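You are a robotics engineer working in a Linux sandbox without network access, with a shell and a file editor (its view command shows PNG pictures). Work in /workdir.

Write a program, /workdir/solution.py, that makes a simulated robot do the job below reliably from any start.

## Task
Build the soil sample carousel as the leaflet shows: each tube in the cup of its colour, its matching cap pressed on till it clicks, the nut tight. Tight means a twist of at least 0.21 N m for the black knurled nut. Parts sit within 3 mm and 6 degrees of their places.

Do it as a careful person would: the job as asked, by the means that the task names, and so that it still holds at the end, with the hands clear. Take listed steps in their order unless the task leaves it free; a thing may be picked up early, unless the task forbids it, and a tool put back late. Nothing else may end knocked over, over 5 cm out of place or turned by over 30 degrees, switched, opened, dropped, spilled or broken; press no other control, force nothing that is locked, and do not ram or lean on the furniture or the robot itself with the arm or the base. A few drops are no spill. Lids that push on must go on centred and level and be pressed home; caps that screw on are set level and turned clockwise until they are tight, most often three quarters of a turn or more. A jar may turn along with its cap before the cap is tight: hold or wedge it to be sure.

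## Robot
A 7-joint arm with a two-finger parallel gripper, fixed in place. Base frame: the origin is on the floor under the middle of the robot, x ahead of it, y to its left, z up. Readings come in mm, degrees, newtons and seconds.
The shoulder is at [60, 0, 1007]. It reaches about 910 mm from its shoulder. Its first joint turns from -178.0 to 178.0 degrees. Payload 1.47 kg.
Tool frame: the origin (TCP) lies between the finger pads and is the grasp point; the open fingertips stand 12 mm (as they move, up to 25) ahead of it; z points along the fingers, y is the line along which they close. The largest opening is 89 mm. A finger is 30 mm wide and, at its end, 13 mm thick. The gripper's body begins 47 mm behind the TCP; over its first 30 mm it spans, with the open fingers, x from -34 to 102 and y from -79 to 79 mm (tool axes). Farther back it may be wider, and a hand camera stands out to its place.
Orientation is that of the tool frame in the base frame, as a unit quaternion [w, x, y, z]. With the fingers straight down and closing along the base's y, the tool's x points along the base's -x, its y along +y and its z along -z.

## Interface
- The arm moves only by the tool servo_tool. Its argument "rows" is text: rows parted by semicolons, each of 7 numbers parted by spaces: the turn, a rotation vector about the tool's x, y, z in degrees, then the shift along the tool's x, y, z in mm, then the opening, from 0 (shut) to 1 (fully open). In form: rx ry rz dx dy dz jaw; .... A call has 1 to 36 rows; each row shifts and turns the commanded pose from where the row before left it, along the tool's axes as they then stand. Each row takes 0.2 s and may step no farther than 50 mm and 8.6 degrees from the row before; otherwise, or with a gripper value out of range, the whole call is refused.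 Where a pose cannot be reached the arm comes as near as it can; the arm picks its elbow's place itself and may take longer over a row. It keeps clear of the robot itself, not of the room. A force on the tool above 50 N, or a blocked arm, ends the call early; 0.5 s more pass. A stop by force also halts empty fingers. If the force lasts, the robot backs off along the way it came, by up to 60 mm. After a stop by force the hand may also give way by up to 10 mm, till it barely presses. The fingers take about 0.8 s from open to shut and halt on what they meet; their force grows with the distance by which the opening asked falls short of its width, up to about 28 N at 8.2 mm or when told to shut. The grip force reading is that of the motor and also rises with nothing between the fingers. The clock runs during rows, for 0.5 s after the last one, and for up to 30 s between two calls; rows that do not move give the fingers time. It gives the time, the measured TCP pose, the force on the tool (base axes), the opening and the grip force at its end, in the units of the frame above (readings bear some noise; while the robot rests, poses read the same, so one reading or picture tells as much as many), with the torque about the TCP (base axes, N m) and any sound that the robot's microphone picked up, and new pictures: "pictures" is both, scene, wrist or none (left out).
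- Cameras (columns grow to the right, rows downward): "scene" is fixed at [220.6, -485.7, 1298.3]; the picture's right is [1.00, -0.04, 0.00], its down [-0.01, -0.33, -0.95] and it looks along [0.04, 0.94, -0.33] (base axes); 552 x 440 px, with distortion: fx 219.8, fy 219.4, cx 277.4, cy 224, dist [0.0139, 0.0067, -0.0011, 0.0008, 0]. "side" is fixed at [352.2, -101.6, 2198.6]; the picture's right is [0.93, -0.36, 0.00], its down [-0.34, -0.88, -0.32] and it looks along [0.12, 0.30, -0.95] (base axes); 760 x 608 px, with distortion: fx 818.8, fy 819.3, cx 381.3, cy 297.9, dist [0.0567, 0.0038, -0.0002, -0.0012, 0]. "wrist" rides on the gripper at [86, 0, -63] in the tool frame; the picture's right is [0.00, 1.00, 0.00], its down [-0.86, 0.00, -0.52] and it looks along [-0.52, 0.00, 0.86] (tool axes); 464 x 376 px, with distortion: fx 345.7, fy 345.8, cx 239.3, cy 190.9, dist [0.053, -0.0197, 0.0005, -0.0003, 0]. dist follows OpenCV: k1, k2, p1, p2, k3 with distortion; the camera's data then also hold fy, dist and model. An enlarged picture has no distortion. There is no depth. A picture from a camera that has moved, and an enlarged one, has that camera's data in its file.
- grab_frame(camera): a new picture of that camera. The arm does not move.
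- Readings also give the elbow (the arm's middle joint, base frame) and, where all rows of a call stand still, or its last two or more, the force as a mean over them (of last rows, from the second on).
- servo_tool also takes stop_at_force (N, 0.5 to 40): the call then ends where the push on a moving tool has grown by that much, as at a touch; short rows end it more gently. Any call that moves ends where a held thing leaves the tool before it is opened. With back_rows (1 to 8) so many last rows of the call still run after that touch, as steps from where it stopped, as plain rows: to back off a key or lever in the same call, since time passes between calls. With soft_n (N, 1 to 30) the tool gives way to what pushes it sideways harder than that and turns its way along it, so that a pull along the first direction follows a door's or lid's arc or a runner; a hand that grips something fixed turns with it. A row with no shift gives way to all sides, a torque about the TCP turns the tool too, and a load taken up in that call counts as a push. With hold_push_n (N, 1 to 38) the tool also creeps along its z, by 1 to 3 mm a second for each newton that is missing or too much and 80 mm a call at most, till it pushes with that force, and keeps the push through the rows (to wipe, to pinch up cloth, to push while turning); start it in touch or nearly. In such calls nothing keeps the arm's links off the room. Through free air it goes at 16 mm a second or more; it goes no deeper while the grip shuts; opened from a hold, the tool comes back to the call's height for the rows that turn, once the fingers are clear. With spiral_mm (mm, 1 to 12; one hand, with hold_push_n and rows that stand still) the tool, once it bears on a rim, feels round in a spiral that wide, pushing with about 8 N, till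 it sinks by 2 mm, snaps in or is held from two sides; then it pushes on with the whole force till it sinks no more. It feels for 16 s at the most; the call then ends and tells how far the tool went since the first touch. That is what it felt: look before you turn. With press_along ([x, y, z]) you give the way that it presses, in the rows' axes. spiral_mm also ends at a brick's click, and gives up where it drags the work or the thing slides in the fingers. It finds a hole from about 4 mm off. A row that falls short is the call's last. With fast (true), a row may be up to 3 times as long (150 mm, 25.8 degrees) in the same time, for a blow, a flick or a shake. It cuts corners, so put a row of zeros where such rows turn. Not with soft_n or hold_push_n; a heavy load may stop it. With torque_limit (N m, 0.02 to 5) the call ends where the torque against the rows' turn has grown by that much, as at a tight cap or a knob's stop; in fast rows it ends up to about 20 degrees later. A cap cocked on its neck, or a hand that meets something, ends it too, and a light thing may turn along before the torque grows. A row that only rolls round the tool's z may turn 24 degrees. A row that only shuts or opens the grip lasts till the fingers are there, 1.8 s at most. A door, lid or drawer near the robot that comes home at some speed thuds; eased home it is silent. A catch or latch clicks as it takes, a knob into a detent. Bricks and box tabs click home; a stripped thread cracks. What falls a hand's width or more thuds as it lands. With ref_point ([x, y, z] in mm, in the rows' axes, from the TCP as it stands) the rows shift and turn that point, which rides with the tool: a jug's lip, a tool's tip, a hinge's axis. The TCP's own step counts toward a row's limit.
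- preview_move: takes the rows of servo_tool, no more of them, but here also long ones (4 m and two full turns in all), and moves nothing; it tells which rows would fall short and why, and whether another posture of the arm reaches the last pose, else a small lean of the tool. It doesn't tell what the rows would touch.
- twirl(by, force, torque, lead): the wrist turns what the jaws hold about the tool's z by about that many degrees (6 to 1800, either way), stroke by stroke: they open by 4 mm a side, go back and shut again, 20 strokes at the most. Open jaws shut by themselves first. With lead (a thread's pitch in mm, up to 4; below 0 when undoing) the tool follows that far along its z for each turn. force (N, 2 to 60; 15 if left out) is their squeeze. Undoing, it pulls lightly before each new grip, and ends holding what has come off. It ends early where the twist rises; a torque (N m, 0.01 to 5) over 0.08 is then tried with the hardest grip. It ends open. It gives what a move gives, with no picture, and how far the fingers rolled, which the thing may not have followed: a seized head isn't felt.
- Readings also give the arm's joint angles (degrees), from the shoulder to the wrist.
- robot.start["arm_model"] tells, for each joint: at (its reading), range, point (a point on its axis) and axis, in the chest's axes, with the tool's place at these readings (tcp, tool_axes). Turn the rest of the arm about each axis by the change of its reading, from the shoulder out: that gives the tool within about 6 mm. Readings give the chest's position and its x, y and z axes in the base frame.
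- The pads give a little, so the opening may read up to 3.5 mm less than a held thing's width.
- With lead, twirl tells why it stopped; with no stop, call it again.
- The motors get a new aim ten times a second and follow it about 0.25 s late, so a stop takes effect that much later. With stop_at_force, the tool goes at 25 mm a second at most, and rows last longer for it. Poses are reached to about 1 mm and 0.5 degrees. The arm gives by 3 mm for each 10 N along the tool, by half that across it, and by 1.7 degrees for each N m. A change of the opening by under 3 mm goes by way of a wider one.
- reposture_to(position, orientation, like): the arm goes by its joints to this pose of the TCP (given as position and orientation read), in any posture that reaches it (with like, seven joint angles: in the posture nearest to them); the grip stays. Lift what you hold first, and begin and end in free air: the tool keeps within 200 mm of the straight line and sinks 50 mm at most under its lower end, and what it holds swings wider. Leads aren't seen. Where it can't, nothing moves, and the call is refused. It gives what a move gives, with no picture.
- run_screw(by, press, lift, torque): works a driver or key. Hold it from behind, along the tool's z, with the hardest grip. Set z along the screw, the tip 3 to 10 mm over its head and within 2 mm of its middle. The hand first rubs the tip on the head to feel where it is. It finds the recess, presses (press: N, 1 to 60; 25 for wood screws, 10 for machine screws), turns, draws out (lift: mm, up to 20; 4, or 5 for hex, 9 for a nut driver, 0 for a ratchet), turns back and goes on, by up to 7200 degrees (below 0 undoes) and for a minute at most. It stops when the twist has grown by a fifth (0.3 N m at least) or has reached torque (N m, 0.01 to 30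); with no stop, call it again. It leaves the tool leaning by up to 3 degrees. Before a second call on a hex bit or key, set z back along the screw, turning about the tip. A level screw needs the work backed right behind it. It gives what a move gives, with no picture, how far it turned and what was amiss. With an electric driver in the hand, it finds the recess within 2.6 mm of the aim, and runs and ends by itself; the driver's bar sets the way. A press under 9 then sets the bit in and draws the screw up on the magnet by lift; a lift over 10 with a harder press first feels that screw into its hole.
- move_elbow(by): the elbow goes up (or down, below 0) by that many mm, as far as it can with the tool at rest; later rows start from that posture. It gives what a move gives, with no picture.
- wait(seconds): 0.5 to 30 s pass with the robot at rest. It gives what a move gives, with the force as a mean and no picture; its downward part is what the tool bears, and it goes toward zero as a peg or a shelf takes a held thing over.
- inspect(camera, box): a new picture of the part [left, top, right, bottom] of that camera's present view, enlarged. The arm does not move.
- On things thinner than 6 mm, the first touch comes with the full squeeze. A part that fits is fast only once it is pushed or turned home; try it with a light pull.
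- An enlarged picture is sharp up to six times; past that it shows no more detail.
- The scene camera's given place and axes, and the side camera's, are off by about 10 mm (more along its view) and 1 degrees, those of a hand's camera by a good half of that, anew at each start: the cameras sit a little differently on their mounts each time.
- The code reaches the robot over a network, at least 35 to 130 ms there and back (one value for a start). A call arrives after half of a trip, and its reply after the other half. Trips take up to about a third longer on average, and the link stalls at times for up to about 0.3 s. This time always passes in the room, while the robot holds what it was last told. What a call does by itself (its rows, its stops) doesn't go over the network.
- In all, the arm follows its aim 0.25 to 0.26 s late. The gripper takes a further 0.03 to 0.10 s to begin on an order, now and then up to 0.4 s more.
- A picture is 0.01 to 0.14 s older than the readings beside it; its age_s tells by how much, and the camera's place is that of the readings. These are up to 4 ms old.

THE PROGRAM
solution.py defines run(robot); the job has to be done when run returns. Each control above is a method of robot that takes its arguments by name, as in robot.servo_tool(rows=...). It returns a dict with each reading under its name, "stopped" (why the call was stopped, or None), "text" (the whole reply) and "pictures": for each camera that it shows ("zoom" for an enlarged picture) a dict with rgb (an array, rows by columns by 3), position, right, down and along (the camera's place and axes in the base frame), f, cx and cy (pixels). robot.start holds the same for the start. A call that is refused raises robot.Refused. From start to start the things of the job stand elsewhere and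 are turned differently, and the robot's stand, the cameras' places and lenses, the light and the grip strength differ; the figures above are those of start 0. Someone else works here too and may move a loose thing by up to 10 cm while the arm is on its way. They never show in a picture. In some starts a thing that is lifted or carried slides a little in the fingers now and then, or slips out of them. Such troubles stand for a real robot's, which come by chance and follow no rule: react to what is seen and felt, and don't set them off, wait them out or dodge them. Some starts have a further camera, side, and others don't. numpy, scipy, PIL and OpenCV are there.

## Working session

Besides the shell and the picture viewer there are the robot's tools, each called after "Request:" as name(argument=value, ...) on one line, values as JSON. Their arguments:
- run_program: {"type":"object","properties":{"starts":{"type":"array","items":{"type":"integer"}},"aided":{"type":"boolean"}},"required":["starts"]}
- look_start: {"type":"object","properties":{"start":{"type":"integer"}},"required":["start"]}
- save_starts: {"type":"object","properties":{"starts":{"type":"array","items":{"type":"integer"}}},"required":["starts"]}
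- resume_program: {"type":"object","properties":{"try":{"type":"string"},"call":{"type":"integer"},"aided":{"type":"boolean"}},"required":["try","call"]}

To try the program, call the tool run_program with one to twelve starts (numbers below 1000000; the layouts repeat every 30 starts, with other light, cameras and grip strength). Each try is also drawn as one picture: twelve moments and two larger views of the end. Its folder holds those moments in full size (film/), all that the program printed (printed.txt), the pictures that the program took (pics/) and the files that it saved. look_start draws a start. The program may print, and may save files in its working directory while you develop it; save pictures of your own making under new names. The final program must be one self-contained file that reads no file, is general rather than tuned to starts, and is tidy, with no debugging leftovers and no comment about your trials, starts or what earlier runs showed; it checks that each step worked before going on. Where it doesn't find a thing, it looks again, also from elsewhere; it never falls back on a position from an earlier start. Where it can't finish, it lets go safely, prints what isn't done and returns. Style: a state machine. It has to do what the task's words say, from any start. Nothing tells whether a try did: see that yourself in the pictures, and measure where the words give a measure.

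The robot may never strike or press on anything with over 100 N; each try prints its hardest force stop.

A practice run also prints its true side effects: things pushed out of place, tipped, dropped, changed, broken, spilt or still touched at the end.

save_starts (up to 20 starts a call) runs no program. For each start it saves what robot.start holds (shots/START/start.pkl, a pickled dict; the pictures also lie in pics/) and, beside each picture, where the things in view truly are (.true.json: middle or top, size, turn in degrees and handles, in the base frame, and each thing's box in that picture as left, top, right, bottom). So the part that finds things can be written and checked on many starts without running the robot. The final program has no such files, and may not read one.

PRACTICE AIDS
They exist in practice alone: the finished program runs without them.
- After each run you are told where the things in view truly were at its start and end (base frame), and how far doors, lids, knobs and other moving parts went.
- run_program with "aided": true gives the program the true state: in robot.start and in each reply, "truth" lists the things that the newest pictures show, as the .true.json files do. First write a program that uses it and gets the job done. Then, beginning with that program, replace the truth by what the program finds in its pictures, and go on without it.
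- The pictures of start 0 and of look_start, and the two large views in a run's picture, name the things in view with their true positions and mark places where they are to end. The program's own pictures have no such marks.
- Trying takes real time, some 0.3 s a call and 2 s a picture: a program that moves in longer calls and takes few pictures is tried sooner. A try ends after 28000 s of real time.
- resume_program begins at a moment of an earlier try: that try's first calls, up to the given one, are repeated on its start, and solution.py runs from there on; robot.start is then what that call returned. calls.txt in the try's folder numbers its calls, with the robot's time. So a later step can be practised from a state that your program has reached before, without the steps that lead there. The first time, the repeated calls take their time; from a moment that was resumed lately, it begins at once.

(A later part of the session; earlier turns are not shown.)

```bash
cd /workdir && cat dev/f_plan.py
```

```text
# ---------------------------------------------------------------------------------------------
# Planning. A hold is the pose of a part in the tool frame.
# ---------------------------------------------------------------------------------------------

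HAND_BOXES = np.array([[[-36, -56, -170], [36, 56, -47]],       # body
                       [[-10, -79, -90], [10, 79, -45]],        # knuckles
                       [[-58, -22, -115], [-34, 22, -78]],      # plug
                       [[68, -18, -100], [112, 18, -60]],       # camera
                       [[36, -15, -135], [90, 15, -90]],        # its stalk
                       [[-56, -56, -300], [56, 56, -150]]])     # wrist
PALM = 47.0
HOVER = 90.0
LIFT = 30.0
LANE = 30.0
GRIP_PLAY = 10.0
HEADINGS = np.arange(0.0, 360.0, 10.0)
TILTS = (0, -10, 10, -20, 20, -27, 27, -34, -42, -50, -58, -65)
ROOMY = 9.0


def hands_for(hold, origins, headings, slant=0.0):
    """The hand poses that put a held part's origin at a point, its axis at a slant to the vertical."""
    hands = np.zeros((len(headings), 5))
    hands[:, 3], hands[:, 4] = headings, wrap(np.degrees(np.arctan2(-hold[0, 2], -hold[2, 2])) + slant)
    hands[:, :3] = origins - tool_axes(hands) @ hold[:3, 3]
    return hands


def best_hold(shape, angle, tilts):
    """The hold, at an angle between part and fingers, whose pads cover most of the grip zone.

    At each of the tilts the pads stay off what the part rests on. None if they cover too little.
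    """
    tip, axes = fingertip(shape.grip_width), turn([0, 180.0 + angle, 0])
    axis, depths = axes[:, 2], np.linspace(0, shape.grip_depth, 16)
    zone = shape.height - depths if axis[2] <= 0 else shape.bodies[0, 4] + depths
    ends = np.mgrid[-14:14.1:2, 0:1, tip - 6:tip + 8:0.25].reshape(3, -1).T
    origins = ends - zone[-1] * axis
    lines = origins[:, None] + zone[:, None] * axis
    covered = np.minimum(15 - abs(lines[..., 0]), tip - lines[..., 2]).clip(0, 3).mean(1) * shape.grip_depth / 3
    for tilt in tilts:
        up = tool_axes([0, 0, 0, 0, tilt])[2]
        ground = origins @ up + (shape.hull @ axes.T @ up).min() + shape.flange
        covered[tip * up[2] - 15 * abs(up[0]) < ground + 2.2] = 0
    best = np.argmax(covered + 0.15 * ends[:, 2] - 0.1 * abs(lines[..., 0].mean(1)))
    return frame(origins[best], axes) if covered[best] > 3 else None


def centred(hold):
    """A hold as it is once the fingers have shut: the part's axis lies midway between them."""
    axis = hold[:3, 2]
    pivot = hold[:3, 3] + axis * dot(axis, 18 * UP - hold[:3, 3])
    righting = Rotation.align_vectors([unit(axis * [1, 0, 1])], [axis])[0].as_matrix()
    return frame(pivot * [1, 0, 1] - righting @ pivot, righting) @ hold


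def slid_holds(shape, hold, view):
    """Of the ways in which a part may have slid and swung in the fingers, those a picture supports."""
    holds = [frame((x, 0, z + 18)) @ frame(rotation=turn([0, angle, 0])) @ frame(-18 * UP) @ hold
             for x, z, angle in product(range(-9, 10, 3), range(-6, 19, 2), range(-30, 31, 3))]
    support = pooled(edge_support, shape, view.tool @ np.array(holds), [view], 25)
    return [hold, *(holds[index] for index in np.argsort(-support)[:5])]


def uprights(shape, slant):
    """The slants nearer to standing that one trip can give; a squat part settles the last bit itself."""
    short = 8.0 * (shape.height < 2 * shape.radius and abs(slant) > 60)
    return [LYING + short, -LYING - short] if abs(slant) > 135 else [short * np.sign(slant)]


def alike(shape, slant):
    """The slant with which a part rests as it does now."""
    return [90.0 * round(slant / 90)]


def hovers(hands, axial):
    """Where the straight way to hand poses begins: above them, or back along the fingers."""
    back = -0.85 * tool_axes(hands)[..., 2] if axial else UP
    return np.concatenate([hands[..., :3] + HOVER * back, hands[..., 3:]], -1)


@dataclass
class Errand:
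    """One trip with a part: to the carousel, or else to a spot on the table."""

    part: Thing
    pick: np.ndarray
    axial: bool
    opening: float
    hold: np.ndarray
    merit: float
    slant: float                # of the part when it is set down
    fitting: bool
    spot: np.ndarray = None
    heading: float = 0.0

    @property
    def hover(self):
        return hovers(self.pick, self.axial)


class Planner:
    def __init__(self, arm, scene):
        self.arm, self.scene = arm, scene
        self.headroom = 22.0    # kept on the way across

    def clearance(self, hands, opening, points, part=None, hold=None):
        """For each hand pose, the least distance of hand, forearm and load from points and table."""
        boxes = np.vstack([HAND_BOXES, finger_boxes(opening)])
        middles, halves = boxes.mean(1), np.ptp(boxes, axis=1) / 2
        _, _, wrists, forearms = posture(hands, self.arm.shoulder)
        points = points[norm(points - hands[:, :3].mean(0)) < norm(np.ptp(hands[:, :3], axis=0)) + 520]
        gaps = []
        for hand, axes, wrist, forearm in zip(hands, tool_axes(hands), wrists, forearms):
            lows = hand[2] + middles @ axes[2] - halves @ abs(axes[2])
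            high = points[points[:, 2] > lows.min() - 45]
            local = (high - hand[:3]) @ axes
            local = local[(abs(local[:, 0]) < 160) & (abs(local[:, 1]) < 125)]
            local[:, 1] = abs(local[:, 1])
            near_hand = (abs(local[:, None] - middles) - halves).max(2).min(initial=45)
            links = wrist - np.outer((0, 80, 160), forearm)
            near_arm = norm(high[high[:, 2] > links[:, 2].min() - 105, None] - links).min(initial=105) - 60
            gaps.append(min(near_hand, near_arm, lows[:len(HAND_BOXES)].min() - self.scene.table))
            if part is not None:
                pose = frame(hand[:3], axes) @ hold
                gaps[-1] = min(gaps[-1], part.shape.distances(pose, points).min(initial=45),
                               part.shape.lowest(pose) - self.scene.table)
        return np.array(gaps)

    def fitness(self, hands, opening, points, axial=False):
        """How freely the hand comes to each pose from its hover; below zero it does not."""
        above = hovers(hands, axial)
        way = [hands + (above - hands) * share for share in (0, 0.3, 0.65, 1)] + [raised(above, 50)] * axial
        ease = self.arm.ease(np.array(way)).min(0)
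        gaps = np.where(ease > 0, 15.0, -99.0)
        for poses in way:
            some = np.flatnonzero(gaps > 0)
            if len(some):
                gaps[some] = np.minimum(gaps[some], self.clearance(poses[some], opening, points))
        return gaps * np.clip(0.8 + ease / 200, 0.8, 1) - 1.5

    def is_free(self, hand):
        """Whether a pose of the open hand is in easy reach, with room all round."""
        return self.arm.ease(hand) > 0 and self.clearance(hand[None], FULL_OPENING, self.scene.obstacles())[0] > 25

    def level_ways(self, start, goal):
        """The corners of ways across at one height, the lowest first; some hold the hand steeper."""
        def above(hand, z, inward):
            options = np.tile(raised(hand, z - hand[2]), (8, 1))
            options[:, :2] -= np.outer(inward + 25 * np.arange(8), unit((hand[:3] - self.arm.shoulder)[:2]))
            return options[np.argmax(np.minimum(self.arm.ease(options), 0))]

        for inward, rise, limit in product((0, 90), range(0, 390, 30), (90, 20, 0)):
            if limit == 90 or max(abs(start[4]), abs(goal[4])) > limit + 1:
                first, last = (above(hand, max(start[2], goal[2]) + rise, inward) for hand in (start, goal))
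                steeper = (np.r_[hand[:4], np.clip(hand[4], -limit, limit)] for hand in (first, last))
                yield [first, *(above(hand, hand[2], 0) for hand in steeper), last]

    def low_way(self, start, goal, clearance):
        """The corners of a way on which a load stays low, off the base and well inside the table's edges."""
        lanes = LANE * np.arange(-6, 7)
        hands = np.repeat(np.vstack([start, between(start, goal, 0.6 * LANE)])[:, None], len(lanes), 1)
        hands[..., :3] += np.outer(lanes, unit(np.cross(UP, goal[:3] - start[:3])))
        hands[..., 2] = self.scene.table + 40
        count = np.arange(len(hands))[:, None]
        lack = 1.0 * (abs(lanes) <= LANE * np.minimum(count, count[::-1]))
        while lack.max() > 0:
            lack[lack > 0] = self.headroom - 3 - clearance(hands[lack > 0])
            hands[..., 2] += np.maximum(lack, 8) * (lack > 0)
        hands[[0, -1], :, 2] = np.maximum(hands[[0, -1], :, 2], [[start[2]], [goal[2]]])
        highest = hands.copy()
        highest[..., 2] = maximum_filter(hands[..., 2], 3)
        risks = (hands[..., 2] - self.scene.table + np.maximum(130 - self.scene.room_at(hands[..., :2]), 0)
                 + 200 * self.scene.over_base(hands[..., :3])
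                 - 1e3 * np.minimum(self.arm.ease(np.array([hands, highest])).min(0), 0))
        changes = abs(lanes - lanes[:, None])
        lengths = np.where(changes > LANE, np.inf, np.hypot(changes, 10 + norm(goal[:2] - start[:2]) / len(hands)))
        totals, origins = np.where(lanes == 0, 0, np.inf), []
        for risk in risks[1:]:
            origins.append((totals[:, None] + lengths * risk).argmin(0))
            totals = (totals[:, None] + lengths * risk).min(0)
        chosen = [len(lanes) // 2]
        for origin in origins[::-1]:
            chosen.insert(0, origin[chosen[0]])
        way = hands[np.arange(len(hands)), chosen]
        way[:, 2] = maximum_filter(way[:, 2], 3)
        return way

    def route(self, goal, opening, part=None, hold=None):
        """A low and clear way to a hand pose, in three legs: up, across and down."""
        arm, points = self.arm, self.scene.obstacles(part)
        step, headroom = (22, self.headroom - 9) if part else (45, self.headroom)

        def unwound(hand):
            azimuth = bearing(hand[:3] - arm.shoulder)
            return np.r_[hand[:3], azimuth + (hand[3] - azimuth) % 360, hand[4]]

        def room(hands):
            return self.clearance(hands, opening, points, part, hold)

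        start, goal, options = unwound(arm.hand), unwound(np.array(goal, float)), []
        tightest, hardest = min(room(start[None])[0] - 1, -3), min(arm.ease(start) - 1, -4)
        for corners in chain([self.low_way(start, goal, room)] if part else [], self.level_ways(start, goal)):
            across = np.vstack([between(a, b, step) for a, b in zip(corners, corners[1:])])
            up, down = between(start, corners[0], 30), between(corners[-1], goal, 30)
            joints = posture(np.vstack([up, across, down]), arm.shoulder)[0]
            if (arm.ease(up).min() < hardest or arm.ease(np.vstack([across, down])).min() < -4
                    or abs(np.diff(joints, axis=0)).max() > 45):
                continue
            wide, narrow = room(across).min(), room(down).min()
            if min(wide - 5, narrow + 3, room(up).min() - tightest) >= 0:
                options.append((min(wide - headroom, narrow - 2), up, across, down))
                if options[-1][0] >= 0:
                    break
        if not options:
            raise Trouble("there is no clear way")
        return max(options, key=lambda option: option[0])[1:]

    def picks(self, part, pose, tilt, turns):
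        """The ways to grip a part at a tilt, for each turn about the closing line that is to follow."""
        if 12 < lean_of(pose) < 168:
            foot = bearing(-pose[:3, 2])
            sides = [([foot], lean_of(pose)), ([foot + 180], -lean_of(pose))]
        else:
            sides = [(HEADINGS, posture_of(pose))]
        for headings, slant in sides:
            for goal in turns(part.shape, slant):
                later = wrap(tilt - slant + goal)
                hold = best_hold(part.shape, tilt - slant, (tilt, later)) if -72 < later < 50 else None
                if hold is not None:
                    yield hands_for(hold, pose[:3, 3], headings, slant), goal

    def makeshifts(self, part, pose, hands):
        """Further ways to grip, for tight places: the hands, their play and whether they come axially."""
        options = [(hands, 0)]
        if part.kind == "tube" and posture_of(pose) == LYING:
            pads = hands[0, :3] + 15 * tool_axes(hands[0])[:, 2]
            inward = unit((part.shape.middle(pose) - pads) * [1, 1, 0])
            options = [(np.array([[*(pads + shift * inward + turn(UP * angle) @ (hands[0, :3] - pads)),
                                   hands[0, 3] + angle, hands[0, 4]]
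                                  for shift in (0, 14, 27) for angle in {skew, -skew}]), 0.7 * skew)
                       for skew in (0, 15, 28)]
        return [(*option, axial) for axial in ((False, True) if abs(hands[0, 4]) > 25 else (False,))
                for option in options]

    def errands(self, part, pose, tilts, turns, points, direct=False):
        """The best errands for each tilt, as far as the pick goes; the best first."""
        found = []
        for plain, slant in chain(*(self.picks(part, pose, tilt, turns) for tilt in tilts)):
            for hands, play, axial in self.makeshifts(part, pose, plain) if turns is alike else [(plain, 0, False)]:
                opening = part.shape.grip_width + GRIP_PLAY + play
                merit = self.fitness(hands, opening, points, axial)
                holds = [centred(np.linalg.inv(tool_frame(hand)) @ pose) for hand in hands]
                if direct and part.shape.symmetry:
                    berths = np.vstack([self.berths(part, hold) for hold in holds])
                    merit[(self.arm.ease(raised(berths, part.entry)) < 3) | (self.arm.ease(berths) < 8)] = -99
                for failed in part.failed_grasps:
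                    merit *= 1 - 0.4 * (norm(wrap(hands[:, 3:] - failed[3:])) < 25) * (merit > 0)
                best = merit.argmax()
                found.append(Errand(part, hands[best], axial, opening, holds[best], merit[best], slant, direct))
        return sorted((errand for errand in found if errand.merit > 0), key=lambda errand: (
            0.04 * abs(errand.pick[4]) + 0.15 * errand.opening + 0.5 * errand.axial - min(errand.merit, ROOMY)))

    def direct(self, part, pose, points):
        """The grasp with which a standing part can go straight to its place: upright, if that reaches."""
        if lean_of(pose) > 12:
            return None
        for tilt in (0, -10, -20):
            hands = hands_for(best_hold(part.shape, tilt, [tilt]), self.scene.place_of(part)[:3, 3], HEADINGS)
            if (self.arm.ease(raised(hands, part.entry)) > 3).sum() > 8:
                break
        return next(iter(self.errands(part, pose, [tilt], uprights, points, direct=True)), None)

    def handy(self, part):
        """Whether a part can wait where it is: upright, and not to be hemmed in by the carousel."""
        if part.handy_at is not part.pose:
            if lean_of(part.pose) > 12 or part.pose[2, 3] > self.scene.table + 10:
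                return False
            if norm(part.pose[:2, 3] - self.scene.spindle) < 250:
                errand = self.direct(part, part.pose, np.vstack([self.scene.clutter, self.scene.carousel(part)]))
                if errand is None or errand.merit < 4:
                    return False
        part.handy_at = part.pose
        return True

    def errand(self, part, shift):
        """What to do with a part next, if anything; with shift, it is to go to another spot."""
        points = self.scene.obstacles(part)
        if not shift and self.scene.over_place(part) and not part.on_spindle:
            points = self.scene.obstacles(part, self.scene.socket(part))
        direct = None if shift else self.direct(part, part.pose, points)
        if direct and (direct.merit > 3 or self.scene.over_place(part)):
            return direct
        for turns, least in ((uprights, 3), (alike, direct.merit + 1 if direct else 0)):
            for errand in self.errands(part, part.pose, TILTS, turns, points)[:6]:
                if errand.merit > least and self.find_spot(errand):
                    return errand
        return direct

    def room_for(self, part):
        """An errand that moves away a neighbour which keeps a part from being taken."""
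        scene = self.scene
        neighbours = [other for other in scene.loose if other is not part and other.pose is not None]
        for turns in (uprights, alike):
            for errand in self.errands(part, part.pose, TILTS, turns, scene.obstacles(*scene.loose))[:3]:
                for other in neighbours:
                    hull = apply(other.pose, other.shape.hull)
                    if self.fitness(errand.pick[None], errand.opening, hull, errand.axial)[0] < 1:
                        other.shunned.append((part.pose[:2, 3], 130 + other.shape.radius))
                        shift = self.errand(other, shift=True)
                        if shift:
                            return shift
        return None

    def next_errand(self):
        """First stands up and clears away what needs it; then takes the parts in their order."""
        first, *later = self.scene.loose
        awkward = sorted((part for part in later if part.pose is not None and not self.handy(part)),
                         key=lambda part: (part.failures, -part.shape.middle(part.pose)[2]))
        options = chain((self.errand(part, shift=True) for part in awkward), map(self.room_for, awkward))
        return next(filter(None, options), None) or self.errand(first, shift=False) or self.room_for(first)

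    def setting_down(self, errand, spot, headings):
        """The hand poses that set the part of an errand down about a spot."""
        shape, slant = errand.part.shape, np.radians(errand.slant)
        axes = UP * np.cos(slant) - towards(np.array(headings, float)) * np.sin(slant)
        origins = np.r_[spot, 0] - axes * shape.height / 2
        origins[:, 2] = self.scene.table - (shape.hull @ [np.sin(slant), 0, np.cos(slant)]).min()
        return hands_for(errand.hold, origins, headings, errand.slant)

    def grounded(self, hand, part, hold):
        """A hand pose raised or lowered till the hand or its load touches the table."""
        corners = [corner for box in (*HAND_BOXES, *finger_boxes(0)[1:]) for corner in product(*box.T)]
        tip = fingertip(part.shape.grip_width)
        points = np.vstack([corners, [[-15, 0, tip], [15, 0, tip]], apply(hold, part.shape.hull)])
        return raised(hand, self.scene.table - apply(tool_frame(hand), points)[:, 2].min())

    def find_spot(self, errand):
        """Gives an errand a free spot on the table from which the part is easy to take again."""
        part, scene = errand.part, self.scene
        extent = max(part.shape.radius, part.shape.height / 2 * (45 < abs(errand.slant) < 135))
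        points = np.vstack([scene.obstacles(part), scene.carousel()])
        spots, room = scene.floor_space[:, :2], scene.floor_space[:, 2] - extent
        gap = cKDTree(points[:, :2]).query(spots)[0] - extent
        reach = norm(spots - scene.shoulder[:2])
        merit = (np.minimum(gap, 50) + 0.35 * np.minimum(room, 110) - 0.08 * norm(spots - errand.pick[:2])
                 - 0.3 * np.maximum(reach - 620, 0) - 0.3 * np.maximum(400 - reach, 0))
        merit[(gap < 8) | (room < 5) | (reach > 700) | (norm(spots - scene.spindle) < 140)] = -np.inf
        for spot, radius in part.shunned:
            merit[norm(spots - spot) < radius] = -np.inf
        options = []
        while len(options) < 10 and np.isfinite(merit.max(initial=-np.inf)):
            spot = spots[merit.argmax()]
            merit[norm(spots - spot) < 50] = -np.inf
            hands = self.setting_down(errand, spot, HEADINGS)
            fitness = self.fitness(hands, part.shape.grip_width + GRIP_PLAY, scene.obstacles(part))
            best, further = fitness.argmax(), ROOMY
            pose = levelled(tool_frame(hands[best]) @ errand.hold)
            if posture_of(pose) == STANDING and fitness[best] > 0:
                again = self.direct(part, pose, points)
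                further = again.merit - 3 if again else -99
            elif fitness[best] > 0:
                again = self.errands(part, pose, TILTS, uprights, points)
                further = max((option.merit for option in again), default=0.1)
            options.append((min(fitness[best], further), spot, hands[best, 3]))
            if options[-1][0] >= ROOMY - 1:
                break
        fitness, errand.spot, errand.heading = max(options, key=lambda option: option[0], default=(0, None, 0))
        return fitness > 0

    def berths(self, part, hold, place=None):
        """The hand poses that put a held part in its place on the carousel."""
        place = self.scene.place_of(part) if place is None else place
        headings = HEADINGS
        if part.shape.symmetry:
            headings = [yaw_of(place) - yaw_of(tool_frame(hands_for(hold, 0, [0])[0]) @ hold)]
        return hands_for(hold, place[:3, 3], headings)

    def berth(self, part, hold):
        """The best of the berths: in reach, clear of the rest, and with the place in the camera's sight."""
        hands = self.berths(part, hold)
        if len(hands) == 1:
            return hands[0]
        ease = self.arm.ease(raised(hands, part.entry))
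        merit = np.minimum(ease, 40) - 200 * (ease < 0) - 0.03 * abs(wrap(hands[:, 3] - self.arm.hand[3]))
        if not part.on_spindle:
            outward = bearing(self.scene.place_of(part)[:2, 3] - self.scene.spindle)
            merit -= 30 * (abs(wrap(hands[:, 3] - outward)) < 35)
            points = self.scene.obstacles(part, self.scene.socket(part))
            merit += 5 * np.minimum(12, self.clearance(hands, part.shape.grip_width + GRIP_PLAY, points))
        return hands[merit.argmax()]

    def vantages(self, camera, point, distance, count):
        """Hand poses in free air from which the camera looks at a point from different sides."""
        hands = np.array([camera.hand_facing(point, distance * farther, heading, tilt) for farther in (1, 1.3)
                          for tilt in (0, -15, -55) for heading in HEADINGS[::2]])
        hands = hands[self.arm.ease(hands) > 8]
        hands = hands[self.clearance(hands, FULL_OPENING, self.scene.obstacles()) > 30] if len(hands) else hands
        looks = tool_axes(hands) @ camera.mount[:3, 2]
        merit = -0.002 * norm(hands[:, :3] - point) - 0.001 * abs(wrap(hands[:, 3] - self.arm.hand[3]))
        merit -= 0.4 * behind(hands[:, :3] + tool_axes(hands) @ camera.mount[:3, 3], point + 20 * UP,
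                              [(self.scene.base.shape, self.scene.base.pose)])
        chosen = []
        while len(chosen) < min(count, len(hands)):
            chosen.append(merit.argmax())
            merit -= np.maximum(0.6 - norm(looks - looks[chosen[-1]]), 0) * 2
        return hands[chosen]
```

```bash
cd /workdir && cat dev/g_job.py
```

```text
# ---------------------------------------------------------------------------------------------
# The job
# ---------------------------------------------------------------------------------------------

NUT_TWIST = 0.27        # N m, a safe way above the 0.21 that is asked for
THREAD_PITCH = 1.25
THREAD_LENGTH = 8.0
MOST_SETBACKS = 40
MOST_TRIPS = 15         # to one part
MOST_SWEEPS = 7

# Arcs of views: azimuths, the camera's distance and height from the shoulder, heading, tilt.
SWEEPS = [[(range(-65, 100, 20), 500, 180, 100, -5), (range(100, -51, -25), 600, 275, 180, -50)],
          [(range(125, -50, -20), 540, 180, 265, -5), (range(-75, 130, 25), 400, 190, 180, -31)]]

# Views of the base: heading against its azimuth, tilt, and the TCP's height over the spindle.
CALIBRATION = [(45, 0, 60), (70, 20, 90), (110, -30, 80), (135, 0, 60), (180, -38, 90), (180, 15, 150),
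               (225, 0, 60), (250, -30, 130), (290, 20, 90), (315, 0, 60)]


class State(Enum):
    SURVEY = auto()
    CALIBRATE = auto()
    TAKE_STOCK = auto()
    CHOOSE = auto()
    SEARCH = auto()
    APPROACH = auto()
    GRASP = auto()
    SET_DOWN = auto()
    CARRY = auto()
    ALIGN = auto()
    INSERT = auto()
    TIGHTEN = auto()
    RELEASE = auto()
    CHECK = auto()
    RECOVER = auto()
    FINISH = auto()
    ABANDON = auto()
    END = auto()


class Job:
    """Each state is the method of its name, and gives the next state."""

    def __init__(self, robot):
        self.robot, self.arm = robot, Arm(robot)
        self.camera = Camera(robot.start["pictures"]["wrist"], self.arm.measured)
        self.scene = Scene(self.arm.shoulder)
        self.planner = Planner(self.arm, self.scene)
        self.sweeps, self.views, self.depths = 0, [], []
        self.calibrated, self.setbacks = False, 0
        self.part = self.errand = self.berth = None
        self.holding = False

    def run(self):
        state = State.SURVEY
        while state is not State.END:
            try:
                state = getattr(self, state.name.lower())()
            except (Trouble, self.robot.Refused) as trouble:
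                print(f"{state.name.lower()}: {trouble}")
                state = State.RECOVER
            except GiveUp as reason:
                print(f"giving up: {reason}")
                state = State.ABANDON

    # -- helpers ----------------------------------------------------------------------------

    def look(self):
        self.arm.settle()
        picture = self.robot.inspect(camera="wrist", box=self.camera.box)["pictures"]["zoom"]
        return View(picture, self.camera, self.arm.measured, self.arm.opening)

    def cloud(self):
        return np.vstack([apply(view.pose, points) for view, points in self.depths])

    def gripping(self):
        return self.arm.jaw == 0 and -5 < self.arm.opening - self.part.shape.grip_width < 3

    def loosen(self):
        self.arm.set_opening(self.part.shape.grip_width + GRIP_PLAY)
        self.holding = False

    def ensure(self, arrived=True):
        """After a move: the load has to be there still, and the hand where it was sent."""
        if self.holding and not self.gripping():
            self.holding = False
            self.part.lose(self.arm.measured[:3, 3])
            raise Trouble(f"the {self.part.name} slipped out of the fingers")
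        if not arrived:
            raise Trouble(f"a move ended early ({self.arm.reply['stopped']})")

    def travel(self, goal):
        arm, load = self.arm, (self.part, self.errand.hold) if self.holding else ()
        up, across, down = self.planner.route(goal, arm.opening, *load)
        for leg in (up, across, down):
            if norm(np.ptp([*map(tool_frame, leg), arm.aim], axis=0).ravel()) > 0.01:
                arrived = arm.glide(leg, gently=self.holding) if leg is across else arm.follow(leg)
                if not arrived and "force" in (arm.reply["stopped"] or ""):
                    self.planner.headroom = 44.0
                self.ensure(arrived)

    def rise(self, height):
        """Goes straight up, as far towards a height as the arm reaches."""
        goals = [raised(self.arm.hand, by) for by in np.linspace(max(height - self.arm.hand[2], 0), 0, 8)]
        self.arm.line(next((goal for goal in goals if self.arm.ease(goal) > -4), goals[-1]))
        self.ensure(not self.arm.reply["stopped"])

    def get_clear(self):
        near = norm(self.arm.hand[:2] - self.scene.spindle) < 70
        self.rise(self.scene.table + (SPINDLE_TIP + 100 if near else 170))

    def look_about(self, point, distance, count):
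        views = []
        for hand in self.planner.vantages(self.camera, point, distance, count):
            self.travel(hand)
            views.append(self.look())
        return views

    def see_hold(self, view):
        """Fits the part between the fingers, which centre it; False if it does not show there."""
        self.ensure()
        shape, hold = self.part.shape, self.errand.hold
        axis, closing = view.tool[:3, :3] @ hold[:3, 2], view.tool[:3, 1]
        axes = np.stack([np.cross(closing, axis), closing, axis], 1)

        def fit(start, slack, reaches):
            return judge(shape, adjust(shape, view.tool @ start, [view], slack, axes=axes, reaches=reaches), [view])

        sighting = fit(hold, (1, 0.1, 0.3, 0, 0.5, 2), (1.5, 1, 0.7))
        starts = [hold] if sighting.edges > 0.85 else slid_holds(shape, hold, view)
        slid = max((fit(start, (5, 0.3, 5, 0, 8, 8), (4, 2, 1, 0.7)) for start in starts), key=lambda s: s.edges)
        far = norm(shape.middle(slid.pose) - shape.middle(sighting.pose)) > 2.5 or slid.pose[:3, 2] @ axis < 0.996
        sighting = slid if slid.edges > sighting.edges + (0.04 if far else 0.15) else sighting
        if not sighting.good:
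            return False
        marked, clearness = turn_to_mark(shape, sighting.pose, [view]) if shape.symmetry > 1 else (None, 0)
        self.errand.hold = np.linalg.inv(view.tool) @ (marked if clearness > 1.5 else sighting.pose)
        return True

    def see_fitted(self, part, views, others):
        """Fits a part about its place on the carousel."""
        height = 0.2 if part.fitted else 1.5
        slack = (0.4, 0.4, height, 0, 0, 3) if part.on_spindle else (2, 2, height, 1, 1, 0)
        pose = adjust(part.shape, self.scene.place_of(part), views, slack, others, reaches=(3, 2, 1, 0.7))
        return judge(part.shape, pose, views, others)

    def nearest_berth(self, heading, place=None):
        hands = self.planner.berths(self.part, self.errand.hold, place)
        return hands[abs(wrap(hands[:, 3] - heading)).argmin()]

    def height_left(self):
        """How far the held part is above where it is to be let go."""
        return self.arm.measured[2, 3] - self.berth[2]

    # -- states -----------------------------------------------------------------------------

    def survey(self):
        """Takes pairs of pictures all over the table."""
        if self.sweeps == MOST_SWEEPS:
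            raise GiveUp("a part cannot be found or taken")
        arm, arcs = self.arm, SWEEPS[self.sweeps % len(SWEEPS)]
        hands = [self.camera.hand_at(arm.shoulder + reach * towards(azimuth) + height * UP, azimuth + heading, tilt)
                 for azimuths, reach, height, heading, tilt in arcs for azimuth in azimuths]
        self.sweeps, self.views, self.depths = self.sweeps + 1, [], []
        arm.set_opening(FULL_OPENING)
        if self.calibrated:
            azimuth = bearing(arm.hand[:3] - arm.shoulder)
            self.travel(np.r_[arm.shoulder + 450 * towards(azimuth) + 120 * UP, azimuth + 180, 0])
        for hand in hands:
            with suppress(self.robot.Refused):
                self.ensure(arm.swing(hand))
                first = self.look()
                self.ensure(arm.line(np.r_[hand[:3] + 60 * tool_axes(hand)[:, 1], hand[3:]]))
                self.views += [first, self.look()]
                self.depths.append((first, depth_points(*self.views[-2:])))
        if not self.views:
            raise Trouble("no point of view can be reached")
        return State.TAKE_STOCK if self.calibrated else State.CALIBRATE

    def calibrate(self):
        """Finds the base, and looks at it from all sides to learn how the camera sits."""
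        scene, mount = self.scene, self.camera.mount
        scene.find_base(self.views[::2], self.cloud())
        if scene.base.pose is None:
            return State.SURVEY
        scene.map_clutter(self.cloud(), self.views)
        tip, views = apply(scene.base.pose, SPINDLE_TIP * UP), []
        for heading, tilt, height in CALIBRATION:
            heading += bearing(tip - scene.shoulder)
            hand = self.camera.hand_facing(tip - 70 * UP, (height + 140) / np.cos(np.radians(tilt + 31)), heading, tilt)
            hand = np.r_[tip + height * UP, heading, 0] if tilt == 0 else hand
            if self.planner.is_free(hand):
                self.travel(hand)
                views.append(self.look())
        sighting = scene.calibrate(views + showing(self.views[::2], scene.base.pose[:3, 3]))
        if sighting.edges < 0.65 or sighting.mark < 0.5:
            print("the base does not show clearly")
            self.camera.mount = mount
            self.rise(self.arm.shoulder[2] + 120)
            return State.SURVEY
        scene.learn_ground(self.views)
        self.calibrated = True
        return State.TAKE_STOCK

    def take_stock(self):
        """Finds the loose parts, the clutter and the bare table in the survey."""
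        scene = self.scene
        scene.review(self.views)
        for part in sorted(scene.loose, key=lambda part: (part.kind == "tube", -part.shape.radius)):
            if part.pose is None:
                scene.find(part, self.views)
                part.searches += 1
        scene.map_clutter(self.cloud(), self.views)
        scene.map_table(self.views)
        return State.CHOOSE

    def choose(self):
        """Has lost parts sought, those that are not yet needed only twice; then plans an errand."""
        loose = self.scene.loose
        if not loose:
            return State.FINISH
        for self.part in loose:
            if self.part.pose is None and self.part.searches == 0:
                return State.SEARCH
        if any(part.pose is None and (part.searches < 2 or part is loose[0]) for part in loose):
            return State.SURVEY
        self.part = loose[0]
        place = self.scene.place_of(self.part)
        if self.part.kind not in ("cap", "nut") and seated(self.part.shape, self.part.pose, place):
            self.part.fitted = True
            return State.CHOOSE
        self.errand = self.planner.next_errand()
        if self.errand is None:
            print(f"there is no way to go on with the {self.part.name}")
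            for part in loose:
                part.pose = None
            return State.SURVEY
        self.part = self.errand.part
        self.part.trips += 1
        if self.part.trips > MOST_TRIPS:
            raise GiveUp(f"the {self.part.name} has been tried too often")
        return State.APPROACH

    def search(self):
        """Looks about where a part was last, and sees whether its neighbours are still there."""
        scene, part = self.scene, self.part
        self.arm.set_opening(FULL_OPENING)
        near = norm(part.last_seen[:2] - scene.spindle) < 100
        views = self.look_about(np.r_[part.last_seen[:2], scene.table + (70 if near else 20)], 340, 3 + near)
        part.searches = 1
        scene.review(views)
        for lost in scene.loose:
            if lost.pose is None:
                scene.find(lost, views)
        return State.CHOOSE

    def approach(self):
        """Hovers over the part and sees whether it and its neighbours are still there."""
        errand, part = self.errand, self.part
        part.failed_grasps.append(errand.pick)
        self.arm.set_opening(errand.opening)
        self.travel(errand.hover)
        view, before = self.look(), part.pose
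        sighting = self.scene.sight(part, before, [view])
        turned = abs(wrap(yaw_of(before) - yaw_of(sighting.pose))) * (part.shape.symmetry > 0)
        changed = (turned > 6 or norm(sighting.pose[:3, 3] - before[:3, 3]) > 4
                   or sighting.pose[:3, 2] @ before[:3, 2] < 0.997)
        if not sighting.good or (changed and sighting.edges < 0.8):
            part.lose()
            raise Trouble(f"the {part.name} is not where it was")
        part.failed_grasps.pop()
        part.pose = sighting.pose
        self.scene.review([view])
        if changed or any(other.pose is None and other.searches == 0 for other in self.scene.loose):
            return State.CHOOSE
        errand.pick[:3] += part.shape.middle(part.pose) - part.shape.middle(before)
        return State.GRASP

    def grasp(self):
        """Feels its way down to the part, grips it and lifts it."""
        arm, errand, part = self.arm, self.errand, self.part
        self.ensure(arm.line(errand.hover))
        arm.feel(errand.pick, 4)
        reached = norm(arm.measured[:3, 3] - errand.pick[:3]) < 2.8
        if reached:
            arm.set_opening(0)
        if not self.gripping():
            part.failed_grasps.append(errand.pick)
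            part.lose()
            arm.set_opening(errand.opening)
            arm.line(errand.hover)
            raise Trouble(f"the fingers did not {'close on' if reached else 'get down to'} the {part.name}")
        errand.hold = centred(np.linalg.inv(arm.measured) @ part.pose)
        self.holding = True
        if part.kind in ("cap", "nut") and errand.fitting and self.scene.over_place(part):
            self.berth = self.nearest_berth(errand.pick[3], frame(
                np.r_[part.pose[:2, 3], self.scene.place_of(part)[2, 3]]))
            return State.INSERT
        self.ensure(arm.line(errand.hover if errand.axial else raised(errand.pick, LIFT), step=15))
        return State.CARRY if errand.fitting else State.SET_DOWN

    def set_down(self):
        """Puts the part on a free spot of the table."""
        arm, errand, part = self.arm, self.errand, self.part
        errand.fitting = False
        if errand.spot is None and not self.planner.find_spot(errand):
            raise GiveUp(f"there is no free spot for the {part.name}")
        spot, errand.spot = errand.spot, None
        part.shunned.append((spot, 50))
        self.travel(raised(self.planner.setting_down(errand, spot, [errand.heading])[0], LIFT))
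        seen = self.see_hold(self.look())
        hand = self.planner.setting_down(errand, spot, [errand.heading])[0]
        hand[4] = np.clip(hand[4], max(arm.hand[4] - 15, -74), arm.hand[4] + 15)
        hand = self.planner.grounded(hand, part, errand.hold)
        self.ensure(arm.line(raised(hand, LIFT)))
        arm.feel(raised(hand, -4), 3)
        self.ensure()
        if arm.measured[2, 3] > hand[2] + (5 if seen else 25):
            raise Trouble("the spot is not free")
        part.shunned.pop()
        pose = tool_frame(hand) @ errand.hold
        part.pose = levelled(pose)
        self.loosen()
        if not seen or pose[:3, 2] @ part.pose[:3, 2] < 0.99:
            part.lose()
        self.rise(hand[2] + HOVER)
        return State.CHOOSE

    def carry(self):
        """Brings the part over its place."""
        self.berth = self.planner.berth(self.part, self.errand.hold)
        self.travel(raised(self.berth, self.part.entry))
        return State.ALIGN

    def align(self):
        """Sees how the part sits in the fingers and where its place truly is, and lines them up."""
        scene, part, view = self.scene, self.part, self.look()
        if not self.see_hold(view):
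            raise Trouble(f"the {part.name} does not show well between the fingers")
        place = scene.place_of(part)
        if not part.on_spindle:
            socket = scene.socket(part)
            sighting = self.see_fitted(socket, [view], [*scene.others(part, socket),
                                                        (part.shape, view.tool @ self.errand.hold)])
            if sighting.good and seated(socket.shape, sighting.pose, scene.place_of(socket)):
                socket.pose = sighting.pose
            mouth = socket.shape.height * UP if part.kind == "cap" else np.r_[part.seat[:2, 3], 0]
            place[:2, 3] = apply(socket.pose, mouth)[:2]
        planned, self.berth = self.berth, self.nearest_berth(self.berth[3], place)
        if abs(self.berth[4] - planned[4]) > 12 or abs(wrap(self.berth[3] - planned[3])) > 25:
            print(f"the {part.name} has turned in the fingers")
            self.get_clear()
            return State.SET_DOWN
        self.ensure(self.arm.line(raised(self.berth, self.part.entry - (30 if part.kind == "cap" else 8))))
        return State.INSERT

    def insert(self):
        """Lowers the part into its place, feeling for the way in if it catches."""
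        arm, part = self.arm, self.part
        if part.kind == "nut":
            self.berth = raised(self.berth, THREAD_LENGTH)
        lowest = self.scene.table + SPINDLE_TIP - PALM + 4
        bears = not part.on_spindle or self.berth[2] > lowest
        if not bears:
            self.berth[2] = lowest
        arm.heard = ""

        def down():
            self.ensure()
            return self.height_left() < 2.5

        arm.feel(raised(self.berth, -3 * bears), 4)
        if not down():
            arm.press(10 if part.kind == "cap" else 7, spiral_mm=3)
        if not down() and part.shape.symmetry:
            arm.press(6, turns=[1] * 6 + [-1] * 12 + [1] * 6)
        if not down() and "snap" not in arm.heard:
            raise Trouble(f"the {part.name} stops {self.height_left():.0f} mm short of its place")
        if part.kind == "cap":
            arm.feel(raised(arm.hand, -20), 6 if "snap" in arm.heard else 14)
        if not part.on_spindle:
            home = self.nearest_berth(self.berth[3])
            self.ensure(arm.line(np.r_[home[:2], arm.measured[2, 3] + 0.3, arm.hand[3:]]))
        return State.TIGHTEN if part.kind == "nut" else State.RELEASE

    def tighten(self):
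        """Runs the nut down, watching it sink, and then measures the twist that it bears."""
        arm, nut, scene = self.arm, self.part, self.scene
        place, hold = scene.place_of(nut), best_hold(nut.shape, 0, [0])
        height, heading = THREAD_LENGTH, self.berth[3]
        nut.lose(place[:3, 3])
        for turn_of_hand in range(6):
            self.loosen()
            view = self.look()
            pose = adjust(nut.shape, frame(height * UP) @ place, [view], (0.3, 0.3, 4, 0, 0, 0), scene.others())
            before, height = height, pose[2, 3] - place[2, 3]
            if not judge(nut.shape, pose, [view], scene.others()).good:
                raise Trouble("the nut is not on the spindle")
            if turn_of_hand and height > max(before - 0.7, 2):
                raise Trouble("the nut does not run down")
            self.ensure(arm.line(hands_for(hold, place[:3, 3] + max(height, 1.5) * UP, [heading])[0]))
            resists = arm.twirl(by=1080, force=15, torque=NUT_TWIST, lead=THREAD_PITCH)
            if resists and self.twist_borne() > 0.9 * NUT_TWIST:
                return State.RELEASE
        raise Trouble("the nut does not get tight")

    def twist_borne(self):
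        """Turns on by single degrees with the hardest grip, till the twist is reached."""
        arm, twists = self.arm, [0.0, 0.0]
        arm.set_opening(0)
        while self.gripping() and len(twists) < 18 and min(twists[-2:]) < NUT_TWIST:
            arm.run_rows([[0, 0, 1.0, 0, 0, 0]])
            twists.append(arm.reply["wrist_torque"][2])
        arm.aim = arm.measured
        return np.sort(twists)[-2:].mean()

    def release(self):
        self.loosen()
        self.part.lose(self.scene.place_of(self.part)[:3, 3])
        self.rise(self.scene.table + SPINDLE_TIP + 50)
        return State.CHECK

    def check(self):
        """Sees whether the part sits in its place, and the earlier ones still do."""
        scene, part = self.scene, self.part
        place, others = scene.place_of(part), scene.others(part)
        self.arm.set_opening(FULL_OPENING)
        views = [self.look()]
        for again in (True, False):
            sighting = self.see_fitted(part, views, others)
            if sighting.good and seated(part.shape, sighting.pose, place):
                part.pose, part.fitted = sighting.pose, True
                scene.review(views)
                return State.CHOOSE
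            if again:
                views += self.look_about(part.shape.middle(place), 230, 2)
        raise Trouble(f"the {part.name} does not sit in its place")

    def recover(self):
        """Gets clear; a part that is still held is tried again, or set down for a new grip."""
        self.setbacks += 1
        if self.setbacks > MOST_SETBACKS:
            raise GiveUp("too much has gone wrong")
        if self.part is None:
            self.rise(self.arm.shoulder[2] + 120)
            return State.SURVEY
        self.part.failures += 1
        if not self.holding and self.arm.opening < self.part.shape.grip_width + 5:
            self.loosen()
        self.get_clear()
        if not self.holding:
            return State.CHOOSE
        return State.CARRY if self.errand.fitting and self.part.failures % 2 else State.SET_DOWN

    def finish(self):
        self.rise(self.scene.table + 350)
        print("The carousel is built.")
        return State.END

    def abandon(self):
        """Puts down what is held, gets clear and tells what is left to do."""
        for step in (self.get_clear, self.set_down, self.let_go):
            with suppress(Trouble, GiveUp, self.robot.Refused):
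                if self.holding:
                    step()
        if self.calibrated:
            with suppress(Trouble, self.robot.Refused):
                self.rise(self.scene.table + 350)
        print("Not done:", ", ".join(part.name for part in self.scene.loose))
        return State.END

    def let_go(self):
        """Lowers the held part onto whatever is below it."""
        self.arm.feel(raised(self.arm.hand, self.scene.table - self.arm.hand[2]), 3)
        self.loosen()


def run(robot):
    Job(robot).run()
```

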